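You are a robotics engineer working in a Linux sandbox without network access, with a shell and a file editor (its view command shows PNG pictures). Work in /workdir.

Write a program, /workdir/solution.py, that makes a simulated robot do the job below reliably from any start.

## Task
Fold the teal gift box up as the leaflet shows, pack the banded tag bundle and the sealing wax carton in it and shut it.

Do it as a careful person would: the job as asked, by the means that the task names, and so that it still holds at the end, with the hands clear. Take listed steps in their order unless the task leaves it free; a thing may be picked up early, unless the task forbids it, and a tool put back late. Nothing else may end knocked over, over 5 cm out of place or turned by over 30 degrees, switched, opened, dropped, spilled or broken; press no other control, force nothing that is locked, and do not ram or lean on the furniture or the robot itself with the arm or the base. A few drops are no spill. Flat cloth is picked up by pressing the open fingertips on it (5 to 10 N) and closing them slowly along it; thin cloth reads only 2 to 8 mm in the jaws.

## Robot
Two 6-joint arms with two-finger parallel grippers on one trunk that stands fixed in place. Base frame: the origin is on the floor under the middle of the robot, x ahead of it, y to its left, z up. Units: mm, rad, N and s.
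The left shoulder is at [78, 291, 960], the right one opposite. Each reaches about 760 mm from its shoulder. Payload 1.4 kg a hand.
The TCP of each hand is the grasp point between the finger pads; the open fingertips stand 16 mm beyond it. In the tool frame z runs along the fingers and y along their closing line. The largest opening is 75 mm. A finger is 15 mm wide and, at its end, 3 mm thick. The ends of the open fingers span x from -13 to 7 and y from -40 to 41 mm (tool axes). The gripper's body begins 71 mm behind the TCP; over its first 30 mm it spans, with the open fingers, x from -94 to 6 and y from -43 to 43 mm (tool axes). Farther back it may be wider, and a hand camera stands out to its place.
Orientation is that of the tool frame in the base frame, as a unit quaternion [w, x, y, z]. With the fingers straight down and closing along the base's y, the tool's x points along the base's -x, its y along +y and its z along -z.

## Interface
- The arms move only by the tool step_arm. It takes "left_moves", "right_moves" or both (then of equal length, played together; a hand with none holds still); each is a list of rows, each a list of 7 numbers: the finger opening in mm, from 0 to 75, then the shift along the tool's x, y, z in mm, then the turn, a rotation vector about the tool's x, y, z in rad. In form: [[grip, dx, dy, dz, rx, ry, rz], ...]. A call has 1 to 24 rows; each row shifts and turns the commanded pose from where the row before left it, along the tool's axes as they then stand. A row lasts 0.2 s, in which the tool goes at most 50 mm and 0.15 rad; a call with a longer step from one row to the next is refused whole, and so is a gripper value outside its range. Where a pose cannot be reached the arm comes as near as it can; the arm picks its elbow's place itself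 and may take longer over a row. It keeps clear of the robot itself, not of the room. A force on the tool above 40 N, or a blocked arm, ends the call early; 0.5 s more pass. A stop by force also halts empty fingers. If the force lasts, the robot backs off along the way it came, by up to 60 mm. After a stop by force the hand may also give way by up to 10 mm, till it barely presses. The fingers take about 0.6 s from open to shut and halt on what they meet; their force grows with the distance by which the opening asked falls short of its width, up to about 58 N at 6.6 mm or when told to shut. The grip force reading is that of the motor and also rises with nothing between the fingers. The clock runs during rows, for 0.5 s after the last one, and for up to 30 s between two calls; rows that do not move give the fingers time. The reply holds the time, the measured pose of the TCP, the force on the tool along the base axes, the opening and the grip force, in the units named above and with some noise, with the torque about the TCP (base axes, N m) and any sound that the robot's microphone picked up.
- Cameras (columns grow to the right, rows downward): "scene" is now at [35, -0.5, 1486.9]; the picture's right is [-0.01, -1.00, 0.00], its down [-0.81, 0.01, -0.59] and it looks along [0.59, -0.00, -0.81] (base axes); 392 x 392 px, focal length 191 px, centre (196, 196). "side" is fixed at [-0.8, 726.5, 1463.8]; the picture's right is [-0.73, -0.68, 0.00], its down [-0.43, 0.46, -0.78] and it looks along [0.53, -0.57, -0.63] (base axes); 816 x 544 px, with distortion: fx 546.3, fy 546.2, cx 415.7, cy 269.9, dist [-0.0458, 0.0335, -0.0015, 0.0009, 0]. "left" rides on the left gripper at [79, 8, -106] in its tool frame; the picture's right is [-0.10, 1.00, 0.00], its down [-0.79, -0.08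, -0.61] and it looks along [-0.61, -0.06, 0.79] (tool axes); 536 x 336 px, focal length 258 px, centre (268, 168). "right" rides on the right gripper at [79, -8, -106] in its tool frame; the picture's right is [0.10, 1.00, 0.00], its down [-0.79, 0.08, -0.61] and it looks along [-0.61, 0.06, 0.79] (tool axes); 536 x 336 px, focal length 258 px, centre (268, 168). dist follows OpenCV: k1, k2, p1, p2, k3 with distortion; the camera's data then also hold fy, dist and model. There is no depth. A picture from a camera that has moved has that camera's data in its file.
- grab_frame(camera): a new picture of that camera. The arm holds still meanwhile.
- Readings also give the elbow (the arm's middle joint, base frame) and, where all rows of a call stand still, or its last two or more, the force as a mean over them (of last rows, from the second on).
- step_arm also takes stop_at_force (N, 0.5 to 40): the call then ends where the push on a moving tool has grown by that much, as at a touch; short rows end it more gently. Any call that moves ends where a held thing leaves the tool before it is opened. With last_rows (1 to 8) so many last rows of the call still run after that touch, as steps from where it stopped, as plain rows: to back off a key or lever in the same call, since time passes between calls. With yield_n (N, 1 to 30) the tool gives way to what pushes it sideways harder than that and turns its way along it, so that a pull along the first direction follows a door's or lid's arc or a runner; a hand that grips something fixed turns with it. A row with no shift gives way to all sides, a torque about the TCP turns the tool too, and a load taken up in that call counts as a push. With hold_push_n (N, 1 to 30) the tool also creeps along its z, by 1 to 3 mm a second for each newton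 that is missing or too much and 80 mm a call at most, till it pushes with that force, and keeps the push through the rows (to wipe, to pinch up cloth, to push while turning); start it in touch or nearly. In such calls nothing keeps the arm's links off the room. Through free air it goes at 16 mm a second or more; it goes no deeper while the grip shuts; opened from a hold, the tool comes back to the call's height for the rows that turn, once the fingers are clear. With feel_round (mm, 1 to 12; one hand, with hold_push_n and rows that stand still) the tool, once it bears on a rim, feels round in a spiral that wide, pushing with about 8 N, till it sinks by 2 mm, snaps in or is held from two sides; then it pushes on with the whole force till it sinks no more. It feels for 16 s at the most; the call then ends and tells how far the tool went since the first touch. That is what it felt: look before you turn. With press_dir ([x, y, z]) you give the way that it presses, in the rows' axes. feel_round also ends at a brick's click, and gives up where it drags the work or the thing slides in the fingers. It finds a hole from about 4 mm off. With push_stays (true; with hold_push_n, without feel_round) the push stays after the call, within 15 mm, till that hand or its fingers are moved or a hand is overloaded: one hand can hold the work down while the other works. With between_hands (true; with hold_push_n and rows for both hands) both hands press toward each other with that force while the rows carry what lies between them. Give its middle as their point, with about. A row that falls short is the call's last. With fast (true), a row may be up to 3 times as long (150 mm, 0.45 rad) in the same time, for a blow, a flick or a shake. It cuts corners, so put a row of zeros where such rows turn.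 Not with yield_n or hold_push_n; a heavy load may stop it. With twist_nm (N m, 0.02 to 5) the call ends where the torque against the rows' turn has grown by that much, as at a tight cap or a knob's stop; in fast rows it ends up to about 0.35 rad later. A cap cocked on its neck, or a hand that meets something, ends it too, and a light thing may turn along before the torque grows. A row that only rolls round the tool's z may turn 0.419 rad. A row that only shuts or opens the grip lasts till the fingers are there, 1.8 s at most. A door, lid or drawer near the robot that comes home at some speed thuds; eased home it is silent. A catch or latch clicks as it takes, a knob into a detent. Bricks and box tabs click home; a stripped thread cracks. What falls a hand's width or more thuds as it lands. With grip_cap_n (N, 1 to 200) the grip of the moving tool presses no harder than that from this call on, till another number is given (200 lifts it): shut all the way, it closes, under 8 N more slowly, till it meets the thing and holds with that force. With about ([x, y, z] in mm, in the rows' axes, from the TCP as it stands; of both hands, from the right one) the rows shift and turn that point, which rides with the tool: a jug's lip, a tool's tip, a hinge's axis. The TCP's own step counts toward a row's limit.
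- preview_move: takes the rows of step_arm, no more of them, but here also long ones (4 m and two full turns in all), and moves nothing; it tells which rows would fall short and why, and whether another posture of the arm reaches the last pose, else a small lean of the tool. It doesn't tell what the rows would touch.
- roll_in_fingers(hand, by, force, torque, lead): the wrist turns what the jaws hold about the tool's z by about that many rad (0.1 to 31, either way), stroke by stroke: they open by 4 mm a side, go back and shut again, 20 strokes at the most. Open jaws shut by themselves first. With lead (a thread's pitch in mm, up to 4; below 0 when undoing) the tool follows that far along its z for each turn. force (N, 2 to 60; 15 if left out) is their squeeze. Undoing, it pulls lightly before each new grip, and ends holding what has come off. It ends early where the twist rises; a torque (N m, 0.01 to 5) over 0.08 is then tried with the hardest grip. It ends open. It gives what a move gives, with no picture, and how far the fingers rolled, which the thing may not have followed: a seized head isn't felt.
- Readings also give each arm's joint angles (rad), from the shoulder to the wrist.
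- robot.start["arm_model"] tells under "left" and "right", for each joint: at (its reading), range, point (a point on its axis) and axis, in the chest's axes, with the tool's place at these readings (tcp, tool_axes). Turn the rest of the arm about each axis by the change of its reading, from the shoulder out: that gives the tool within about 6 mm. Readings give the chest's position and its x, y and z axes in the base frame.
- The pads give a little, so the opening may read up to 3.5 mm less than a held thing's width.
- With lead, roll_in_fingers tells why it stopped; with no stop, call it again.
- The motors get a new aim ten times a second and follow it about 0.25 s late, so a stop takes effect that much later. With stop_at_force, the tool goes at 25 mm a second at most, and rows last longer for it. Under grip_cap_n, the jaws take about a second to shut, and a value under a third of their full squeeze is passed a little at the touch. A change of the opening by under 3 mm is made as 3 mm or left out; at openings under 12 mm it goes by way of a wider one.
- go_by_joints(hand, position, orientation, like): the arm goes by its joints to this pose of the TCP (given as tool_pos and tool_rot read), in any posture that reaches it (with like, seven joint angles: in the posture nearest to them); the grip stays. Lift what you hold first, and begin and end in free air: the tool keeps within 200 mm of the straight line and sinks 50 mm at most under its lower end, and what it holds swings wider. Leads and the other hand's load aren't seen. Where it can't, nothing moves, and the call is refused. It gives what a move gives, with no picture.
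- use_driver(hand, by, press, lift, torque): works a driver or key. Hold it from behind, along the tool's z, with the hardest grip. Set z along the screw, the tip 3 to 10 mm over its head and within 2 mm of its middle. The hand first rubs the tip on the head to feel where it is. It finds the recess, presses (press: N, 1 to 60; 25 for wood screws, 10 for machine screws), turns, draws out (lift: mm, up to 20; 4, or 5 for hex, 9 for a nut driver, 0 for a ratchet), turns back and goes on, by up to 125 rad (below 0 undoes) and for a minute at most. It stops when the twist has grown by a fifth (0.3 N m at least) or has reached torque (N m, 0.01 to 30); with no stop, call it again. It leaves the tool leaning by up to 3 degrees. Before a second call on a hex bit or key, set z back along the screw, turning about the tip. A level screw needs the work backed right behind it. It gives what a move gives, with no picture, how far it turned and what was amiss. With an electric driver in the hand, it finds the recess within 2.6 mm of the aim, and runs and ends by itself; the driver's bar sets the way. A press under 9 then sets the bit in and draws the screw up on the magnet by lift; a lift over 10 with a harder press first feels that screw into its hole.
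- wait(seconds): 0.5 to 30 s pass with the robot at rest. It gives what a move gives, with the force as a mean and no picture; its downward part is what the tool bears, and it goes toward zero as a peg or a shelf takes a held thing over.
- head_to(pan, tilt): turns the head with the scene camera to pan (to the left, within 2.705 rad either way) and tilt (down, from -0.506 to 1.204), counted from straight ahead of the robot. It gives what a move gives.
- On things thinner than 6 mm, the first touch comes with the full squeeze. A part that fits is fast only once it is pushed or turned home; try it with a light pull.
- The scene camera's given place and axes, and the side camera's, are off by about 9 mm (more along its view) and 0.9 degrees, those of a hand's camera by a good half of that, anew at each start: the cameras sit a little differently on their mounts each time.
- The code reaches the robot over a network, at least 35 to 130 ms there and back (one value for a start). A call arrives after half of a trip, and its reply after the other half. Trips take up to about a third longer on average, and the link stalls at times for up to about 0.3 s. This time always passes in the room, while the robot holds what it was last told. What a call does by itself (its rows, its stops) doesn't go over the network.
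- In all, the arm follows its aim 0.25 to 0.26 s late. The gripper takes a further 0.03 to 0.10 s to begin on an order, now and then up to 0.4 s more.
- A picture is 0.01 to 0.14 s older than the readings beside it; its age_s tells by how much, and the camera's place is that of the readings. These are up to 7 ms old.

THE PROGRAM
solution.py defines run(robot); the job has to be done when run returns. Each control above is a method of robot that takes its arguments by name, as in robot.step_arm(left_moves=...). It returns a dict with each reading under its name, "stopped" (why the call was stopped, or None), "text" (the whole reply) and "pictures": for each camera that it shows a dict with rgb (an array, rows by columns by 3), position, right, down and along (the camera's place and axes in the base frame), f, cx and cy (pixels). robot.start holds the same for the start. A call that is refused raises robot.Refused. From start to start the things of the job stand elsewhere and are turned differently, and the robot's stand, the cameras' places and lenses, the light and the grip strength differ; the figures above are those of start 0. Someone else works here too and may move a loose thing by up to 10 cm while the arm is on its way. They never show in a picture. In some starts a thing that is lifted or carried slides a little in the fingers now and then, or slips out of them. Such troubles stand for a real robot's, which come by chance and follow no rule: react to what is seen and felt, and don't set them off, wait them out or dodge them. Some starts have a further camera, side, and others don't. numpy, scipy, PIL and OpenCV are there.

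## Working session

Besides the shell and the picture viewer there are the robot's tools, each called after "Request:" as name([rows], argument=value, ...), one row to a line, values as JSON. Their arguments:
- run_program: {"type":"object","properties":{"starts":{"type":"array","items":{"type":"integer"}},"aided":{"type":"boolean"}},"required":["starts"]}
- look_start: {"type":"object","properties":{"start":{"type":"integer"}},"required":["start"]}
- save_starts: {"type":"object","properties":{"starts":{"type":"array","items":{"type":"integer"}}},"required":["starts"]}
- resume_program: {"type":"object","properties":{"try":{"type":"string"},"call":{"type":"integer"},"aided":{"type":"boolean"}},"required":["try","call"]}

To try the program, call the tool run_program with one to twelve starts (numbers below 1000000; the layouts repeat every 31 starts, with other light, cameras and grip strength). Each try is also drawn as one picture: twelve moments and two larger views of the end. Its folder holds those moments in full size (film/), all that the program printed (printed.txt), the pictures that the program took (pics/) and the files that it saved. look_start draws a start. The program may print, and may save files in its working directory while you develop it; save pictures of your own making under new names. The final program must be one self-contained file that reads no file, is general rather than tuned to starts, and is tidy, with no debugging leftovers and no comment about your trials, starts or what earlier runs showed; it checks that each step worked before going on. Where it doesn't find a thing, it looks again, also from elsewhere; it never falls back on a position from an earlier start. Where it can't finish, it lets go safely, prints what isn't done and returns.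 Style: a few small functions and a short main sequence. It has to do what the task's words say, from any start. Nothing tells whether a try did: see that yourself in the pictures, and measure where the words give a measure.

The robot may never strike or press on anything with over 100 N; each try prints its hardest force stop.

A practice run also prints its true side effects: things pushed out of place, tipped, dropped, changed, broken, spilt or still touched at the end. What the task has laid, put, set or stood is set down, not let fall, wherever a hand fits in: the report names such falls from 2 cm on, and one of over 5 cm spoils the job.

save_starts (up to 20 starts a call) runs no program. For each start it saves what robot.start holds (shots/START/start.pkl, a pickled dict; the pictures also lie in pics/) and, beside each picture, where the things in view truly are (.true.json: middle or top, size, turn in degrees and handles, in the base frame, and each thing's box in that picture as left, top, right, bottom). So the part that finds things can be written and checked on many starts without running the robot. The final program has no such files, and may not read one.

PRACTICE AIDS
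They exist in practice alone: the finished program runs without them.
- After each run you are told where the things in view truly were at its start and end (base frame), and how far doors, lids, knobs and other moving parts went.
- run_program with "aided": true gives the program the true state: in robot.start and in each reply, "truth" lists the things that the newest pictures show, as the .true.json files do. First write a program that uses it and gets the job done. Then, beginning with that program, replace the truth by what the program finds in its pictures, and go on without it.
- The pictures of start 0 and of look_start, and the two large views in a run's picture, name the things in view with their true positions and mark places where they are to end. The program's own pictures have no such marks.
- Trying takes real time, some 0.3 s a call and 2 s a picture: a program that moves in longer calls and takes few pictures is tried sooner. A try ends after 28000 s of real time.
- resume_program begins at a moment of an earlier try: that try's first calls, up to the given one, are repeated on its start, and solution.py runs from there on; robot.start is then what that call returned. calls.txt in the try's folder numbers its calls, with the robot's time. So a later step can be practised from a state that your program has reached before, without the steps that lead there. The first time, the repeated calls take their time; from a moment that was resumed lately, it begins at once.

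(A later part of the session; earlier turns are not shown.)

```bash
cd /workdir; cat src/d_move.py src/e_find.py
```

```text
# ---------------------------------------------------------------- moving

APART = 45          # mm that the arms keep between them


class Aim:
    """A point of the tool at a place, with the tool's axes, its opening and the force it pushes with.

    `pace` is in mm a row. `grip` is the opening to ask for where the jaws are to press on something.
    """

    def __init__(self, place, axes, opening, point=FINGERTIPS, push=(0, 0, 0), pace=40, grip=None):
        self.place, self.axes, self.opening, self.grip = vec(*place), axes, opening, grip
        self.point, self.push, self.pace = vec(*point), vec(*push), pace

    def tool(self):
        return pose(self.place - self.axes @ self.point, self.axes)

    def order(self):
        return self.opening if self.grip is None else self.grip

    def balls(self, coarse=False):
        return moved(self.tool(), hand_balls(round(self.opening), coarse))

    def but(self, **changes):
        return Aim(**{**vars(self), **changes})

    def shifted(self, *by):
        return self.but(place=self.place + by)

    def eased(self, *by):
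        """The same without a push, and perhaps shifted."""
        return self.but(place=self.place + (by or 0), push=(0, 0, 0), pace=30)

    def seen_from(self, frame):
        return self.but(place=apply(frame, self.place), axes=frame[:3, :3] @ self.axes, push=frame[:3, :3] @ self.push)


def still(aim, rows):
    """Keeps an aim up for some rows, stirring a little against the joints' friction."""
    return [aim.shifted(0, 0, .3 * (i % 2)) for i in range(rows)]


def landing(aim):
    """Comes down on a spot without a push, which would lead the soft arm astray in the air, and presses only then."""
    touch = aim.eased(0, 0, -3).but(pace=5)
    return [aim.eased(0, 0, 9), touch, touch.shifted(0, 0, -.3), aim.but(push=aim.push * min(1, 5 / norm(aim.push))), aim]


class Arm:
    """Turns wanted joint angles into rows, allowing for the joints' friction and give."""

    def __init__(self, hand):
        self.hand, self.slack, self.bias = hand, np.zeros(6), np.zeros(6)

    def read(self, reply):
        w, *axis = vec(*reply[self.hand + '_tool_rot'])
        turn = 2 * np.arctan2(norm(axis), w) * vec(*axis) / max(norm(axis), 1e-9)
        self.measured = pose(reply[self.hand + '_tool_pos'], rot(turn))
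        self.q, self.width = backward(self.hand, self.measured), reply[self.hand + '_gripper_width']

    def start_afresh(self, lost=True):
        """After a stop the robot's commanded pose is known only roughly, till the next rest in free air."""
        self.wanted, self.command, self.push, self.lost = self.q, self.measured, np.zeros(3), lost

    def bearable(self, q, point, push):
        """As much of a push as the arm can keep up between calls without counting as blocked."""
        lead = forward(self.hand, pushing(self.hand, q, point, push)) - forward(self.hand, q)
        return push * min(1, 82 / max(norm(lead[:3, 3]), 1))

    def command_for(self, q, point, push):
        self.slack = np.clip(self.slack + (q - self.wanted) / .002, -1, 1)
        self.wanted, self.push = q, push
        return forward(self.hand, pushing(self.hand, q, point, push) + STICTION * self.slack + self.bias)

    def rows_needed(self, command, speed):
        D = inv(self.command) @ command
        return int(max(norm(D[:3, 3]) / 49, norm(rotvec(D[:3, :3])) / .148) / speed) + 1

    def rows_to(self, command, count):
        rows = []
        for left in range(count, 0, -1):
            D = inv(self.command) @ command
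            row = np.r_[np.round(D[:3, 3] / left, 1), np.round(rotvec(D[:3, :3]) / left, 3)]
            self.command = self.command @ nudge(row)
            rows.append([float(self.opening), *map(float, row)])
        return rows


class Rig:
    """The robot, with what is known of it and of the box."""

    def __init__(self, robot):
        self.robot, self.arms, self.heard, self.table = robot, {h: Arm(h) for h in HANDS}, '', None
        pictures = robot.start['pictures']
        self.take(robot.start)
        for arm in self.arms.values():
            arm.start_afresh(False)
            arm.opening = 75
        self.given_mounts = {h: inv(self.arms[h].measured) @ camera_pose(pictures[h]) for h in HANDS}
        self.belief = Belief({h: find_mount(pictures[h], h) for h in HANDS})

    def take(self, reply):
        self.reply = reply
        for arm in self.arms.values():
            arm.read(reply)

    def tool(self, hand):
        return self.belief.tool(hand, self.arms[hand].q)

    def aimed(self, hand):
        return self.belief.tool(hand, self.arms[hand].wanted)

    def send(self, rows, options):
        """Runs rows; tells whether all were done."""
        total = len(next(iter(rows.values())))
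        for i in range(0, total, 24):
            self.take(self.robot.step_arm(**{h + '_moves': r[i:i + 24] for h, r in rows.items()}, **options))
            self.heard += str(self.reply.get('heard') or '')
            short = [h for h in rows if self.reply['stopped'] or any(key.startswith(h + ' hand') for key in self.reply)]
            if short:
                for h in short if i + 24 >= total else rows:
                    self.arms[h].start_afresh()
                return False
        return True

    def play(self, path, **options):
        """Runs a list of {hand: (joints, opening, point, push)}; tells whether all of it was done."""
        rows = {h: [] for h in path[0]}
        for i, moment in enumerate(path):
            pause, commands = i == len(path) - 1 or max(map(len, rows.values())) > 20, {}
            for h, (q, opening, point, push) in moment.items():
                arm = self.arms[h]
                arm.opening = np.clip(opening, 0, 75)
                commands[h] = arm.command_for(q, point, arm.bearable(q, point, push) if pause else push)
            count = max(self.arms[h].rows_needed(commands[h], 2 if options.get('fast') else 1) for h in rows)
            rows = {h: rows[h] + self.arms[h].rows_to(commands[h], count) for h in rows}
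            if pause:
                if not self.send(rows, options):
                    return False
                rows = {h: [] for h in rows}
        return True

    def go(self, ways, frame=None, **options):
        """Takes each hand straight through its list of aims, both in step. Aims are in the box's frame unless another is given."""
        frame = self.belief.box() if frame is None else frame
        now, path = {h: (self.aimed(h), self.arms[h].push) for h in ways}, []
        for aims in zip(*ways.values()):
            legs, count = {}, 1
            for h, aim in zip(ways, aims):
                aim, (T, push) = aim.seen_from(frame), now[h]
                start, turn = apply(T, aim.point), rotvec(aim.axes @ T[:3, :3].T)
                count = max(count, norm(aim.place - start) / aim.pace, norm(aim.tool()[:3, 3] - T[:3, 3]) / 40,
                            norm(turn) / min(.12, aim.pace / 250), norm(aim.push - push) / 6)
                legs[h], now[h] = (aim, start, T[:3, :3], turn, push), (aim.tool(), aim.push)
            for t in np.linspace(0, 1, int(np.ceil(count - 1e-3)) + 1)[1:]:
                path.append({h: (self.belief.joints(h, aim.but(place=start + t * (aim.place - start), axes=rot(t * turn) @ R).tool()),
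                                 aim.order(), aim.point, push + t * (aim.push - push))
                             for h, (aim, start, R, turn, push) in legs.items()})
        return self.play(path, **options)

    def outer_share(self, hand, aim):
        """What share of a downward push is borne by the finger that does not hold the aim's point."""
        across = turned(self.tool(hand), -2 * aim.point * (0, 1, 0)) / 1000
        force, torque = (vec(*self.reply[hand + key]) for key in ('_wrist_force', '_wrist_torque'))
        full = np.cross(across, (0, 0, max(force[2], 10)))
        return .5 + torque @ full / (full @ full)

    def off_aim(self, hand, aim):
        """By how much the hand's point lies beyond an aim, in the box's frame."""
        return apply(inv(self.belief.box()) @ self.tool(hand), aim.point) - aim.place

    def touched(self, hand, height):
        """Takes in that a fingertip rests on something so high above the table."""
        arm = self.arms[hand]
        corners = [(x, side * (arm.width / 2 + thick), TIP) for x in (-8, 7) for side in (-1, 1) for thick in (0, 3)]

        def lowest(x):
            return apply(self.belief.tool(hand, arm.q, x), corners)[:, 2].min() - TABLE
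        if abs(lowest(self.belief.x) - height) < 12:
            self.belief.learn(lowest, height, 1)

    def settle(self, hand):
        """Learns from a rest in free air by how much the arm misses its aim."""
        arm = self.arms[hand]
        if arm.lost or abs(arm.wanted - arm.q).max() > .025:
            arm.wanted, arm.command, arm.lost = arm.q, arm.measured @ inv(forward(hand, arm.wanted)) @ arm.command, False
        arm.bias = np.clip(arm.bias + .5 * (arm.wanted - arm.q), -.012, .012)

    def reachable_above(self, hand, T, height):
        """Joint angles with the fingertips above those of T, leant outward as far as the wrist needs."""
        tips = apply(T, FINGERTIPS)
        tips[2] = max(tips[2], TABLE + height)
        out = tips - SHOULDER[hand]
        heading, best = np.degrees(np.arctan2(out[1], out[0])), None
        for lean in (*range(0, 61, 5), *range(-5, -31, -5)):
            q = self.belief.joints(hand, Aim(tips, leaning(lean, heading) @ T[:3, :3], 0).tool())
            if best is None or joint_room(q) > joint_room(best):
                best = q
            if joint_room(q) > .06:
                break
        return best

    def between(self, hand, start, goal):
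        """Joint angles from one posture to another, never lower than the line between both ends."""
        ends = [apply(forward(hand, q), FINGERTIPS) for q in (start, goal)]
        way = []
        for t in np.linspace(0, 1, int(max(abs(goal - start).max() / .2, norm(ends[1] - ends[0]) / 50)) + 2)[1:]:
            q = start + t * (goal - start)
            T = forward(hand, q)
            sunk = (1 - t) * ends[0][2] + t * ends[1][2] - apply(T, FINGERTIPS)[2]
            higher = backward(hand, pose((0, 0, sunk)) @ T)
            way.append(higher if sunk > 1 and joint_room(higher) > .02 else q)
        return way

    def commanded_balls(self, hand):
        arm = self.arms[hand]
        return arm_balls(hand, backward(hand, arm.command), arm.opening)

    def route(self, hand, goal, opening):
        """A way to those joint angles that keeps clear of the robot, the other arm and the box."""
        start, other = self.arms[hand].wanted, self.commanded_balls(OTHER[hand])
        frames, to_box, best = panel_frames(self.belief.angles()), inv(self.belief.box()), (-np.inf, None)

        def room(q):
            balls, own = arm_balls(hand, q, opening), moved(to_box @ self.belief.tool(hand, q), hand_balls(round(opening), True))
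            return min(body_room(hand, balls), gap(balls, other) - APART, box_gap(own, frames) - 8)

        def aside(q, swing, up):
            return self.reachable_above(hand, pose((0, 0, up)) @ self.belief.tool(hand, q - vec(swing, 0, 0, 0, 0, 0)), 0)

        enough = min(room(start), room(goal), 0) - 1
        for swing, up in ((0, 0), (.25, 0), (0, 80), (.5, 40), (.25, 150), (.8, 100), (.5, 220)):
            stops = [start, aside(start, swing, up), aside(goal, swing, up), goal] if swing or up else [start, goal]
            way = [q for a, b in zip(stops, stops[1:]) for q in self.between(hand, a, b)]
            least = min(map(room, way))
            if least > best[0] and min(map(joint_room, way)) > -.02:
                best = (least, way)
            if best[0] > enough:
                break
        return best[1] or [goal]

    def rise(self, hand, height):
        """Lifts a hand straight up if its fingertips are lower than that."""
        if apply(self.aimed(hand), FINGERTIPS)[2] < TABLE + height - 3:
            T = self.belief.tool(hand, self.reachable_above(hand, self.aimed(hand), height))
            self.go({hand: [Aim(apply(T, FINGERTIPS), T[:3, :3], self.arms[hand].opening)]}, pose())

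    def travel(self, hand, aim, height=80, frame=None, gently=False):
        """Takes a hand over the top of the box to rest above an aim."""
        frame = self.belief.box() if frame is None else frame
        goal = self.reachable_above(hand, frame @ aim.tool(), height)
        self.belief.new_posture(hand)
        for _ in range(3):
            self.rise(hand, min(height, 80))
            way = self.route(hand, goal, aim.opening)
            if self.play([{hand: (q, aim.order(), FINGERTIPS, np.zeros(3))} for q in way + way[-1:]], fast=not gently):
                return self.settle(hand)
            self.rise(hand, 130)
        raise Trouble(f'the {hand} arm cannot get through')

    def park(self, *hands):
        for h in hands:
            out = 50 if h == LEFT else -35
            aim = Aim(SHOULDER[h] + (290 * cos(out), 290 * sin(out), -20), hand_axes(90 + out, 20, out), 75)
            if norm(self.aimed(h)[:3, 3] - aim.tool()[:3, 3]) > 30:
                self.travel(h, aim, 190, pose())

    def picture(self, camera):
        picture = dict(self.robot.grab_frame(camera=camera)['pictures'][camera], name=camera)
        if camera in HANDS:
            picture['joints'] = backward(camera, camera_pose(picture) @ inv(self.given_mounts[camera]))
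        picture['arms'] = {h: (arm.q, arm.width) for h, arm in self.arms.items()}
        return self.prepared(picture)

    def prepared(self, picture):
        """Adds to a picture how teal each pixel is, with nan where the robot's own arms may be."""
        hidden, to_camera = np.zeros(picture['rgb'].shape[:2], np.uint8), inv(self.belief.camera(picture))
        for h, (q, width) in picture['arms'].items():
            balls = moved(to_camera @ self.belief.tool(h, q) @ inv(forward(h, q)), arm_balls(h, q, width, False))
            for ball in balls[balls[:, 2] > 50 + balls[:, 3]]:
                radius = (ball[3] + (1.5 if h == picture['name'] else 8)) * picture['f'] * norm(ball[:3]) / ball[2] ** 2
                cv2.circle(hidden, tuple(int(v) for v in project(picture, ball[:3])), int(radius) + 1, 1, -1)
        if picture['name'] in HANDS:
            hidden[int(project(picture, apply(inv(self.belief.mounts[picture['name']]), (8, 0, -63)))[1]):] = 1
        else:
            platform = apply(to_camera, [(x, y, 860) for x, y in ((160, 416), (160, -416), (0, -416), (0, 416))])
            cv2.fillConvexPoly(hidden, project(picture, platform).astype(np.int32), 1)
        picture['teal'], picture['blue'] = tealness(picture['rgb'])
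        picture['teal'][hidden > 0] = np.nan
        return picture

    def look(self, camera, picture=None):
        """Updates the belief from one picture; tells whether the box was seen as believed."""
        return self.belief.see(picture or self.picture(camera), min(apply(self.tool(h), FINGERTIPS)[2] for h in HANDS) > TABLE + 45)


# ---------------------------------------------------------------- finding things

def seen_at(rig, picture, image, points, outside=np.nan):
    """The values of an image at the pixels that show these points of the base frame."""
    pixels = project(picture, apply(inv(rig.belief.camera(picture)), points))
    return map_coordinates(image, [pixels[..., 1], pixels[..., 0]], order=1, cval=outside)


def best_place(rig, picture, image, inner, outers, *ranges):
    """The (x, y, yaw) at which an image is higher at the inner points than at any group of outer ones, with that contrast."""
    shifts, best = raised(list(product(*ranges[:2])), TABLE), (-np.inf, None)
    for yaw in ranges[2]:
        inside, *outside = (seen_at(rig, picture, image, shifts[:, None] + apply(flat_pose(0, 0, yaw, 0), points), 0).mean(1)
                            for points in (inner, *outers))
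        scores = inside - (np.mean(outside, 0) + np.max(outside, 0)) / 2
        if scores.max() > best[0]:
            best = (scores.max(), vec(*shifts[scores.argmax(), :2], yaw))
    return best


def around(middle, reach, steps):
    return [m + np.arange(-(r // step), r // step + 1) * step for m, r, step in zip(middle, reach, steps)]


def find_box(rig, picture, middle, reach):
    """Searches a scene picture for the box, folded as it is believed to be."""
    frames = panel_frames(rig.belief.angles())
    inner = np.vstack([apply(frames[name], raised(.85 * rim[::8, :2] + .15 * rim[:, :2].mean(0))) for name, rim in RIMS.items()])
    T = inv(rig.belief.camera(picture)) @ flat_pose(*middle)
    ring = raised([(u, v) for u in range(-190, 191, 18) for v in range(-240, 391, 18)])
    met = [np.isfinite(first_hit({name: T @ F for name, F in frames.items()}, apply(T, ring + (*step, 0))).min(0))
           for step in ((0, 0), (28, 0), (-28, 0), (0, 28), (0, -28))]
    teal = np.where(np.isnan(picture['teal']), .4, picture['teal'] > .14)
    contrast, place = best_place(rig, picture, teal, inner, [ring[~met[0] & np.any(met[1:], 0)]], *around(middle, reach, (14, 14, 6)))
    if contrast > .35:
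        rig.belief.assume(Belief.PLACE, place, (14, 14, 4))
    return contrast > .35 and rig.look('scene', picture)


def search(rig, middle, reach):
    """Takes both arms out of the way and finds the box with the scene camera; gives the picture."""
    rig.park(*HANDS)
    for pan, tilt in ((None, None), (.3, 1.), (-.1, .85)):
        if pan is not None:
            rig.take(rig.robot.head_to(pan=pan, tilt=tilt))
        picture = rig.picture('scene')
        if find_box(rig, picture, middle, reach):
            return picture
    raise Trouble('the box cannot be found')


def sight(rig, hand, shift=3, turn=1.5):
    """Looks at the box, which may have moved a little. Tells whether that hand saw it; if not, it was found from afar."""
    for more in (1, 5):
        rig.belief.unsettle(shift * more, turn * more)
        if rig.look(hand):
            return True
    search(rig, rig.belief.place.copy(), (112, 112, 36))
    return False


class Table:
    """Where the table's near edge runs and where its top is free, from a scene picture of the flat blank."""
    CELL, CORNER, SHAPE = 5, vec(100, -600), (160, 280)

    def __init__(self, rig, picture):
        cells = raised(self.CORNER + self.CELL * np.indices(self.SHAPE).reshape(2, -1).T, TABLE)
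        r, g, b, teal = (seen_at(rig, picture, image, cells).reshape(self.SHAPE)
                         for image in (*cv2.split(picture['rgb'].astype(np.float32)), picture['teal']))
        blank = np.zeros(self.SHAPE, np.uint8)
        for _, _, _, outline in PANELS.values():
            cv2.fillConvexPoly(blank, np.round(self.index(apply(rig.belief.box(), raised(outline)))[:, ::-1]).astype(np.int32), 1)
        away, yellow = distance_transform_edt(blank == 0) * self.CELL, (2 * g - r - b) / (r + g + 20)
        usual = np.nanpercentile(yellow[(away > 15) & (away < 60) & (teal < 0)], 70)
        self.bare = (teal < .05) & ((yellow > .55 * usual) | (np.minimum(r, g) > 246))
        self.edge = self.near_edge(binary_opening(self.bare, np.ones((4, 4))), away > 15)
        taken = ~self.bare & (away > 15) & np.isfinite(teal) & (self.inside(cells).reshape(self.SHAPE) > 12)
        self.free = distance_transform_edt(~binary_opening(taken, np.ones((3, 3)))) * self.CELL

    def index(self, points):
        return (points[..., :2] - self.CORNER) / self.CELL

    def near_edge(self, bare, uncovered):
        """The line x = a + b y on which most columns of the map begin to be table."""
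        first, columns = bare.argmax(0), np.arange(self.SHAPE[1])
        ok = bare.any(0) & uncovered[np.maximum(first - 1, 0), columns]
        x, y = (self.CORNER + self.CELL * np.c_[first, columns][ok]).T
        lines = product(np.arange(120, 500, 3), np.linspace(-.25, .25, 51))
        return max(lines, key=lambda line: (abs(x - line[0] - line[1] * y) < 6).sum())

    def inside(self, points):
        """How far points lie beyond the near edge."""
        return points[..., 0] - self.edge[0] - self.edge[1] * points[..., 1] - 8

    def room(self, points):
        """How far points lie from other things."""
        return map_coordinates(self.free, np.moveaxis(self.index(points), -1, 0), order=1, mode='nearest')
```

```bash
cd /workdir; cat src/f_plan.py src/g_fold.py
```

```text
# ---------------------------------------------------------------- choosing how to do a thing

PITCHES, FLIPS = (range(-30, 31, 10), .002), ((0, 1), 0)
BULK = 26           # so many of a hand's balls belong to its body and camera


class Move:
    """The ways in which a hand could do one thing, perhaps while the other makes the move `holder`.

    build(**option) gives the aims, stage by stage, from 'above' to 'free'. Each choice is a pair: its values
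    and their cost per unit. The fingers may meet the panels in `touches`; `folds` tells for some stages which
    creases stand otherwise by their end. A way's score is the arm's room to its limits (rad) less the costs.
    """

    def __init__(self, rig, hand, build, touches=(), folds=(), holder=None, **choices):
        self.rig, self.hand, self.build, self.holder = rig, hand, build, holder
        self.options = [dict(zip(choices, values)) for values in product(*[values for values, _ in choices.values()])]
        built = [build(**option) for option in self.options]
        self.tools, self.points, self.pushes, balls = (
            np.array([[get(aims[-1]) for aims in stages.values()] for stages in built])
            for get in (Aim.tool, lambda aim: aim.point, lambda aim: aim.push, lambda aim: aim.balls(True)))
        clear = (balls[:, :, :BULK, 2] - balls[:, :, :BULK, 3]).min((1, 2))
        for k, stage in enumerate(built[0]):
            frames = panel_frames({**rig.belief.angles(), **dict(folds).get(stage, {})})
            clear = np.min([clear, box_gap(balls[:, k, :BULK], frames) - 4, box_gap(balls[:, k, BULK:], frames, touches)], 0)
        self.costs = .012 * np.maximum(6 - clear, 0) + [sum(norm(option[key]) * choices[key][1] for key in option) for option in self.options]

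    def asked(self, boxes):
        """The joint angles at the end of each stage, and those to ask for there."""
        q = self.rig.belief.joints(self.hand, boxes @ self.tools)
        return q, pushing(self.hand, q, self.points, turned(boxes, self.pushes))

    def scores(self, places):
        """For each place of the box, the score of each option."""
        hand, boxes = self.hand, flat_pose(*places.T)[:, None, None]
        (q, asked), tools = self.asked(boxes), boxes @ self.tools
        tips = turned(tools, self.points) + tools[..., :3, 3]
        inside = np.minimum(*map(self.rig.table.inside, (tips, tips - turned(tools, self.points * (0, 2, 0)))))
        borne = np.where(self.pushes[..., 2] < -7, inside / 200 + .01, 1)
        room = np.min([joint_room(q), joint_room(asked), borne], 0).min(-1)
        far = np.maximum(norm((tips - SHOULDER[hand])[..., :2], axis=-1).max(-1) - 420, 0)
        costs = self.costs + .0002 * far + .004 * abs(q[..., 0, :] - self.rig.arms[hand].q).max(-1)
        hopeful = (room > -.05) & (costs < .3)
        room[hopeful] = np.minimum(room[hopeful], .05 + body_room(hand, arm_balls(hand, asked[hopeful], 75)).min(-1) / 200)
        return np.minimum(room, .14) - 4 * np.maximum(.04 - room, 0) - costs

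    def spaces(self, place, numbers, stages=slice(None)):
        """The balls that the arm fills in the course of some options."""
        asked = self.asked(flat_pose(*place))[1][numbers][:, stages]
        return arm_balls(self.hand, asked, 60)[:, :, 7:].reshape(len(numbers), -1, 4).astype(np.float32)

    def ways(self, places, tries=3):
        """For each place the best score, the option that has it, and the holder's option that keeps clear of that."""
        if not self.holder:
            return [(own.max(), own.argmax(), None) for own in self.scores(places)]
        found = []
        for place, own, other in zip(places, self.scores(places), self.holder.scores(places)):
            mine, theirs = np.argsort(-own)[:tries], np.argsort(-other)[:60]
            near = np.maximum(APART + 12 - gap(self.spaces(place, mine)[:, None], self.holder.spaces(place, theirs, [0, -2])), 0)
            both = .8 * np.minimum.outer(own[mine], other[theirs]) + .2 * np.maximum.outer(own[mine], other[theirs]) - .004 * near
            i, k = divmod(both.argmax(), len(theirs))
            found.append((both.max(), mine[i], theirs[k]))
        return found

    def fitness(self, places):
        return vec(*[way[0] for way in self.ways(places)])

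    def choose(self):
        self.score, own, other = self.ways(self.rig.belief.place[None], 10)[0]
        self.settle_on(own)
        if self.holder:
            self.holder.settle_on(other)

    def settle_on(self, number):
        self.number, self.option, self.space = number, self.options[number], self.spaces(self.rig.belief.place, [number])[0]

    def rebuild(self):
        self.aims = self.build(**self.option)

    def do(self, *stages, brace=0, **options):
        """Runs some stages. The holder meets that share of their sideways push."""
        ways = {self.hand: [aim for stage in stages for aim in self.aims[stage]]}
        if brace:
            hold = self.holder.aims['hold'][-1]
            ways[self.holder.hand] = [hold.but(push=hold.push - brace * aim.push * (1, 1, 0)) for aim in ways[self.hand]]
        return self.rig.go(ways, **options)

    def insist(self, stage, most, brace=0):
        """Runs a stage aim by aim, pushing harder or softer, by `most` N at most, as the hand lags or leads; gives the last change."""
        aims, more = self.aims[stage], 0
        for aim in aims + aims[-1:] * 3:
            way = aim.push / (norm(aim.push) + 1e-6)
            self.aims['last'] = still(aim.but(push=aim.push + more * way), 1 + (aim is aims[-1]))
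            self.do('last', brace=brace)
            slid = self.rig.off_aim(self.holder.hand, self.holder.aims['hold'][-1]) - self.holder.landed
            lag = (slid - self.rig.off_aim(self.hand, aim)) @ way
            if aim is aims[-1] and (abs(lag) < 2.5 or abs(more) >= most):
                break
            more = np.clip(more + np.clip(.16 * lag, -2.5, 2.5), -most, most)
        return more * way

    def come(self):
        """Brings the hand above its work; tells whether it had far to go."""
        self.rebuild()
        rig, above = self.rig, self.aims['above'][0]
        far = rig.arms[self.hand].lost or abs(rig.belief.joints(self.hand, rig.belief.box() @ above.tool()) - rig.arms[self.hand].q).max() > .3
        if far:
            rig.travel(self.hand, above)
        return far

    def take_hold(self):
        if 'grip' in self.aims:
            self.do('above', 'down', grip_cap_n=200)
            self.do('grip', grip_cap_n=32)
            if not 1 < self.rig.arms[self.hand].width + 3.5 < 14:
                self.let_go()
                return False
            return self.do('hold')
        return self.do('above', 'down', 'hold')

    def let_go(self):
        return self.do('free', grip_cap_n=200) or self.do('free')

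    def begin(self, choose=True):
        """Brings the hand above its work and the holder into touch, and makes the aims from a fresh look."""
        holder = self.holder
        for _ in range(4):
            if choose:
                self.choose()
            if gap(self.rig.commanded_balls(OTHER[self.hand]), self.space) < APART + 4:
                self.rig.park(OTHER[self.hand])
            if self.come() or holder:
                self.do('above', grip_cap_n=200)
                if not sight(self.rig, self.hand, 2, 1):
                    continue
            if holder:
                holder.come()
                if not (holder.take_hold() and sight(self.rig, self.hand, 2, 1)):
                    continue
                holder.landed = self.rig.off_aim(holder.hand, holder.aims['hold'][-1])
            return self.rebuild()
        raise Trouble('the hands do not get to the box')


def across(origin, heading, along, pitch, flip):
    """A maker of aims for jaws that close along x, which runs from `origin` toward `heading`.

    `tilt` swings the fingertips toward +x. `finger` is -1 or 1 for the tip on that side, 0 for the middle.
    """
    frame, s, corner = flat_pose(*origin, heading, 0), -1 if flip else 1, 7.5 * abs(sin(pitch))

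    def at(x, z, tilt, width, finger=0, push=(0, 0), pace=40, grip=None):
        return Aim((x - corner * sin(tilt), along, z + corner * cos(tilt)), hand_axes(180 * flip, tilt, 0, pitch * s), width,
                   (0, finger * s * width / 2, TIP), (push[0], 0, push[1]), pace, grip).seen_from(frame)
    return at


def touching(frames, name, spot, axes, width=0, point=FINGERTIPS, drop=0):
    """The aim at which a finger just touches a panel's outer face near a spot, and the way out from there."""
    back = np.maximum(-frames[name][:3, 2], (-1, -1, 1e-6))
    back /= norm(back)
    place = apply(frames[name], (*spot, 0))
    place[2] = max(place[2] - drop, 5)
    aim = Aim(place + 50 * back, axes, width, point)
    balls, out = aim.balls()[hand_balls(round(width))[:, 1] * point[1] >= 0], 50.
    for _ in range(25):
        free = panel_gap(balls, frames, name)
        if free < .2 or out < -15:
            break
        out, balls = out - free, balls - free * np.r_[back, 0]
    return aim.but(place=place + out * back), back


def bearing(rig, hand, u, v):
    """The heading from a shoulder to a spot, in the box's frame."""
    x, y, _ = apply(inv(rig.belief.box()), SHOULDER[hand])
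    return np.degrees(np.arctan2(v - y, u - x))


def press_move(rig, hand, spots, force, folds=()):
    """Shut fingers press on one of the spots, which are given best first."""
    def build(spot, roll, lean, toward):
        aim = Aim((*spots[spot], 4), hand_axes(heading + 90 + roll, lean, heading + toward), 0, push=(0, 0, -force))
        return dict(above=[aim.eased(0, 0, 72)], down=landing(aim)[:3], hold=landing(aim)[3:], free=[aim.eased(0, 0, 1), aim.eased(0, 0, 72)])
    heading = bearing(rig, hand, *spots[0])
    return Move(rig, hand, build, ('base',) if abs(spots[0][1]) < 80 else ('base', 'back', 'lid'), dict.fromkeys(('down', 'hold'), dict(folds)),
                spot=(range(len(spots)), .002), roll=((-80, -40, 0, 40, 80), 0), lean=((5, 20, 35, 48), .0006), toward=((-35, 0, 35), 0))


def pinch_move(rig, hand, force, alongs, tilts=(), sides=None):
    """The jaws take a side wall and press it down. With tilts for the hand to choose from, they set it upright."""
    def build(side, along, pitch, flip, tilt):
        at, angle = across((94 * side, 0), 90 - 90 * side, along * side, pitch, flip), rig.belief.angles()[SIDES[side]]
        x, tilt = 25 * cos(angle), tilt if tilts else (angle - 90) / 2
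        shut, loose = at(0 if tilts else x, 25, tilt, 3, grip=0), at(x + .25 * max(tilt, 0), 25, tilt, 40, pace=25)
        return dict(above=[loose.shifted(0, 0, 50)], down=[loose], grip=still(shut, 4), hold=[shut.but(push=(0, 0, -force))],
                    free=[shut, loose, loose, loose.eased(0, 0, 50)])
    return Move(rig, hand, build, tuple(SIDES.values()), side=(sides or standing(rig), 0), along=alongs, pitch=PITCHES, flip=FLIPS,
                tilt=(tilts or (0,), .004))


# ---------------------------------------------------------------- moving the box to where the arms reach

SIDES = {1: 'far', -1: 'near'}


def standing(rig):
    return [side for side, name in SIDES.items() if rig.belief.angles()[name] > 60]


def table_room(rig, places):
    """By how much (mm) the box would have more room at each place than it needs from other things and the table's edge."""
    frames, boxes = panel_frames(rig.belief.angles()), flat_pose(*places.T)
    shadow = [apply(frames[name], raised(rim[::4])) for name, rim in RIMS.items()]
    if rig.belief.angles()['front'] < 75:
        shadow.append(raised([(u, -190) for u in (-60, 0, 60)] + [(150, v) for v in (-130, -65, 0, 65, 130)]))
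    inside = rig.table.inside(apply(boxes, raised([(-94, -87), (-94, 87), (0, 220)]))) + (15, 15, -35)
    return np.minimum(rig.table.room(apply(boxes, np.vstack(shadow))).min(1) - 12, inside.min(1))


def make_room(rig, needs, wishes=list, enough=.08):
    """Moves the box if the needed moves are hard where it lies, to where they, and the wished ones, are easier. Tells whether it did."""
    here = rig.belief.place.copy()
    room = table_room(rig, here[None])[0]
    if room > -6 and min(move.fitness(here[None])[0] for move in needs) > enough:
        return False
    shifts = product(range(-120, 121, 30), range(-200, 201, 40), range(-54, 55, 18) if standing(rig) else (0,))
    shifts = np.array(sorted(shifts, key=norm))
    fits = [table_room(rig, here + t * shifts) > min(room - 2, 0) * (t < 1) for t in (.33, .67, 1)]
    shifts = shifts[np.all(fits, 0) | ~shifts.any(1)]
    effort = abs(shifts) @ (.00005, .00005, .00015)
    effort[0] = .01 * max(-room - 6, 0) - .015
    promise = np.min([move.scores(here + shifts).max(1) for move in needs], 0) - effort
    best = np.unique(np.r_[0, np.argsort(-promise)[:30]])
    places = here + shifts[best]
    value = np.min([move.fitness(places) for move in needs], 0) - effort[best]
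    for move in wishes():
        value += .2 * np.clip(move.fitness(places), -.05, .1)
    movers = ([pinch_move(rig, hand, 0, ((0, -35, 35), .0003)) for hand in HANDS] if standing(rig) else
              [press_move(rig, LEFT, [(0, 40), (-40, 40), (40, 40)], 7.5)])
    carried = np.hstack([mover.scores(places) for mover in movers])
    carried = np.minimum(carried, carried[0])
    value[1:] += np.minimum(carried[1:].max(1), 0)
    if value.argmax():
        which, number = divmod(carried[value.argmax()].argmax(), len(movers[0].options))
        movers[which].settle_on(number)
        rig.park(OTHER[movers[which].hand])
        for _ in range(3):
            shift_box(rig, movers[which], places[value.argmax()])
            if norm((rig.belief.place - places[value.argmax()])[:2]) < 22:
                break
    return value.argmax() > 0


def shift_box(rig, mover, goal):
    """Slides the box over the table, by a side wall or under a pressing finger."""
    belief, hand = rig.belief, mover.hand
    mover.begin(choose=False)
    if not mover.take_hold():
        return
    start, hold, before = belief.place.copy(), mover.aims['hold'][-1], rig.tool(hand)
    held = hold.place + rig.off_aim(hand, hold)
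    toward = np.r_[(goal - start)[:2], 0] / norm((goal - start)[:2] + 1e-6)
    carried = 1 if 'grip' in mover.aims else .69        # card under a pressing finger lags behind
    goal = start + (goal - start) / carried * (1, 1, 'grip' in mover.aims)
    drag = -.6 * hold.push[2] * toward
    way = [hold.seen_from(flat_pose(*(start + t * (goal - start)))) for t in (.05, .25, .5, .75, 1)]
    rig.go({hand: [aim.but(push=aim.push + drag, pace=18) for aim in way] + way[-1:]}, pose())
    D = rig.tool(hand) @ inv(before)
    belief.place[2] += np.degrees(np.arctan2(D[1, 0] - D[0, 1], D[0, 0] + D[1, 1])) * ('grip' in mover.aims)
    belief.place[:2] += carried * (apply(rig.tool(hand), hold.point) - apply(belief.box(), held))[:2]
    mover.let_go()
    if 'grip' in mover.aims:
        belief.expect(SIDES[mover.option['side']], 80, 3)
    sight(rig, hand, 8 / carried, 4 / carried)


# ---------------------------------------------------------------- creasing panels with one hand

# The crease's middle, the heading outward, the panel's length, the angle to fold to, and the angle that has to stay.
FOLDS = {'far': ((94, 0), 0, 51.2, 150, 78), 'near': ((-94, 0), 180, 51.2, 150, 78),
         'top': ((0, -137.6), -90, 54.4, 162, 84), 'front': ((0, -86.6), -90, 58, 86, 41), 'flap': ((0, 300.6), 90, 42.4, 110, 55),
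         'far wing': ((89.6, 235), 0, 42.9, 168, 87), 'near wing': ((-89.6, 235), 180, 42.9, 168, 87)}


DIP = -3.3          # the tilt at which both open fingertips should meet the table


def bent(rig, name):
    """How far a panel stands up; the two creases at the top of the front wall count as one."""
    angles = rig.belief.angles()
    return angles[name] + (angles['inner'] if name == 'top' else 0)


def expect_bent(rig, name, angle, spread):
    if name == 'top':
        rig.belief.expect('top', .4 * angle, 4 + .12 * angle)
        name, angle = 'inner', .6 * angle
    if name == 'front':
        rig.belief.loosen(('near', 'far', 'near front ear', 'far front ear', 'inner'), 4)
    rig.belief.expect(name, angle, spread)


def lift_aims(at, angle, length, goal, tilt, dip):
    """One finger pins the card inside the crease, the other clamps the panel's edge, and the hand tips about the first."""
    edge = length * cos(angle) + HALF * sin(angle)
    inset = min((67 if angle < 12 else 69) - edge, 30)
    wide, grip = min(75, inset + edge + 9), inset * cos(tilt) + length * max(cos(goal - tilt), 0) + HALF

    def pinned(tilt, force, grip=grip, pace=40, width=inset + edge):
        return at(-inset, 2, tilt, width, -1, (0, -force), pace, grip)
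    down = pinned(dip, 25, None, width=wide)
    return dict(above=[at(9 - inset, 70, 0, wide, -1)], land=[at(9 - inset, 28, dip, wide, -1), *landing(down)], level=still(down, 2),
                grip=still(pinned(dip + 1.2 * (angle > 12), 25), 6),
                fold=[pinned(dip + 3, 25), pinned(tilt, 25, pace=22), *still(pinned(tilt, 25), 3)],
                free=[pinned(tilt, 22, 75), pinned(tilt - 5, 12, 75), at(-inset, 7, tilt - 10, 75, -1), at(-inset - 4, 70, 5, 75, -1)])


def overfold_aims(at, angle, length, goal):
    """One finger pins the card far inside the crease; the other draws the standing panel over, its tip on an arc."""
    inset = min(max(52, length + 3), 68 - length * cos(angle) - HALF * sin(angle))
    arc = [(inset + .58 * inset * cos(a) + HALF * sin(a), .58 * inset * sin(a) - HALF * cos(a) - HALF) for a in np.linspace(58, goal, 9)]
    arc = [(np.degrees(np.arctan2(z, x)), min(np.hypot(x, z), 75)) for x, z in arc]
    way = [tuple(np.array((3, 75)) * (1 - t) + np.array(arc[0]) * t) for t in (.33, .67)] + arc

    def pinned(tilt, width, force, pace=40):
        return at(-inset, 2, tilt, width, -1, (0, -force), pace, width - 1.5 * (force > 20 and width < 72))
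    return dict(above=[at(-inset, 70, 3, 75, -1)], land=landing(pinned(3, 75, 20)),
                fold=[pinned(*step, 21 + i, 15) for i, step in enumerate(way[:7])],
                more=[pinned(*step, 27, 25) for step in way[7:]] + still(pinned(*way[-1], 27), 13),
                free=[pinned(*way[7], 18), pinned(*way[4], 10), pinned(15, 75, 4), at(-inset, 10, 10, 75, -1), at(-inset, 70, 5, 75, -1)])


def fold_move(rig, name, lifting=False):
    origin, heading, length, goal, _ = FOLDS[name]
    lifting = lifting or bent(rig, name) < 38 or name == 'front'

    def build(along, pitch, flip, less, dip=DIP):
        at, angle = across(origin, heading, along, pitch, flip), bent(rig, name)
        return lift_aims(at, angle, length, goal, 44 - less, dip) if lifting else overfold_aims(at, angle, length, goal)
    slide = 35 if name in ('far', 'near', 'flap') else 15
    touches = [other for other in PANELS if name in lineage(other)] + [PANELS[name][0]]
    return Move(rig, LEFT, build, touches, along=((0, -slide, slide), .0004),
                pitch=PITCHES, flip=FLIPS, less=((0, 8, 15) if lifting else (0,), .002))


def level(move, dip):
    """Tips the hand till the outer finger rests on the table too."""
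    for _ in range(4):
        if dip != DIP:
            move.aims = move.build(**move.option, dip=dip)
            move.do('level')
        if move.rig.outer_share(move.hand, move.aims['level'][0]) > .1:
            return
        dip -= 1.2


def fold(rig, name, wishes=list):
    """Folds a panel again and again till it stays far enough up."""
    goal, enough = FOLDS[name][3:]
    misses, stiff = 0, name == 'top'        # it takes a hard lift at the corner to break both creases at the top
    for cycle in range(12):
        before = bent(rig, name)
        if before > enough - 1.5 * misses * (before > enough - 8):
            return
        move = fold_move(rig, name, stiff and before < 62)
        stiff = stiff and before < 28
        make_room(rig, [move], wishes, .02 if cycle else .05)
        move.begin()
        done = move.do('above', 'land', grip_cap_n=200)
        if done and 'grip' in move.aims:
            if before < 28:
                level(move, DIP - misses % 3)
            move.do('grip', grip_cap_n=13 if before < 28 else 26)
            done = move.do('fold', 'free', grip_cap_n=15 if before < 28 else 26)
            expect_bent(rig, name, min(1.2 * before + 20, SET * goal), 15)
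        elif done:
            done = move.do('fold', 'more', 'free', grip_cap_n=45)
            expect_bent(rig, name, max(before, SET * goal), 12)
        if not done:
            rig.go({move.hand: [aim.eased() for aim in move.aims['free'][-2:]]}, grip_cap_n=200)
        sight(rig, move.hand, 7, 2.5)
        misses += bent(rig, name) < before + 4
    if bent(rig, name) < enough - 8:
        raise Trouble(f'the {name} crease does not stay folded')


# ---------------------------------------------------------------- the ears

EARS = {'front': (RIGHT, -1, 138, 66), 'back': (LEFT, 1, 160, 84)}      # the hand, the sign of v, the angle to fold to, the angle that has to stay


def ear_aims(frames, name, rest, steps, axes):
    """The edge of one open finger swings the ear in; then the jaws squeeze it toward the side wall."""
    side, t = PANELS[name][0], EARS[name.split()[1]][1]
    s, push, squeeze = 1 if side == 'far' else -1, [], []
    outer = np.sign(axes[0, 1]) * s
    point, balls = (0, -outer * 31, TIP), hand_balls(62)[BULK:]
    finger = (balls[balls[:, 1] * outer < 0, :3] - point) @ axes.T
    finger = finger[finger[:, 2] < 22]
    for angle in steps:
        along, inward = t * frames[angle][name][:3, 1], frames[angle][name][:3, 2]
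        lead = finger[(finger @ (inward - .3 * along)).argmax()]
        aim, back = touching(frames[angle], name, (118 * s, t * (83.3 + 45 - lead @ along)), axes, 62, point)
        if not push:
            push.append(aim.shifted(*12 * back))
        if angle <= max(110, rest):
            push.append(aim.but(push=-back * 1.3 * np.clip(1.5 * (angle - rest), 0, .65 * angle + 8) / 45, pace=15))
            continue
        for _ in range(2):
            other = aim.balls()[BULK:][outer * hand_balls(round(aim.opening))[BULK:, 1] > 0]
            width = np.clip(aim.opening - panel_gap(other, frames[angle], side), 4, 62)
            aim = aim.but(opening=width, point=(0, -outer * width / 2, TIP), pace=15)
        squeeze.append(aim)
    return dict(above=[push[0].shifted(0, 0, 52)], down=push[:1], push=push[1:], squeeze=squeeze + still(squeeze[-1], 10),
                free=[aim.eased() for aim in (*squeeze[::-1], *push[:0:-1][:2])] + [push[-2].eased(0, 0, 55)])


def ear_move(rig, name):
    (hand, t, last, _), s = EARS[name.split()[1]], 1 if 'far' in name else -1

    @lru_cache(None)
    def swung(angles):
        rest = dict(angles)[name]
        steps = [rest] + [a for a in (25, 50, 70, 90, 110, 122, 135, 148) if rest + 5 < a < last - 4] + [last]
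        return {a: panel_frames({**dict(angles), name: a}) for a in steps}, rest, steps

    def build(flip, yaw, lean, pitch):
        frames, rest, steps = swung(tuple(rig.belief.angles().items()))
        return ear_aims(frames, name, rest, steps, hand_axes(180 - 180 * flip + yaw, lean, yaw, pitch))
    holder = press_move(rig, OTHER[hand], [(0, -45 * t), (-40 * s, -45 * t), (-40 * s, 0)], 13)
    return Move(rig, hand, build, (name, PANELS[name][0]), holder=holder, flip=((0, 1), .02 * (t < 0)), yaw=((0, -22, 22), .001),
                lean=((0, -10, 12), .002), pitch=((0, -15, 15, -30, 30), .0015))


def fold_ears(rig, names, wishes=list):
    for name in names:
        (_, _, last, enough), side, tried = EARS[name.split()[1]], PANELS[name][0], []
        for attempt in range(4):
            if rig.belief.angles()[name] > enough - 2 * attempt:
                break
            move = ear_move(rig, name)
            move.costs[tried] += .03
            make_room(rig, [move], wishes, .02 - .03 * attempt)
            move.begin()
            tried.append(move.number)
            move.do('above', 'down', 'push', 'squeeze', grip_cap_n=14)
            reached = norm(rig.off_aim(move.hand, move.aims['squeeze'][-1])) < 10
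            move.let_go()
            rig.belief.expect(name, SET * last if reached else rig.belief.angles()[name], 14 if reached else 25)
            rig.belief.expect(side, rig.belief.angles()[side], 3)
            move.holder.let_go()
            sight(rig, move.hand)
        if rig.belief.angles()[name] < enough - 10:
            raise Trouble(f'the {name} does not stay folded in')
```

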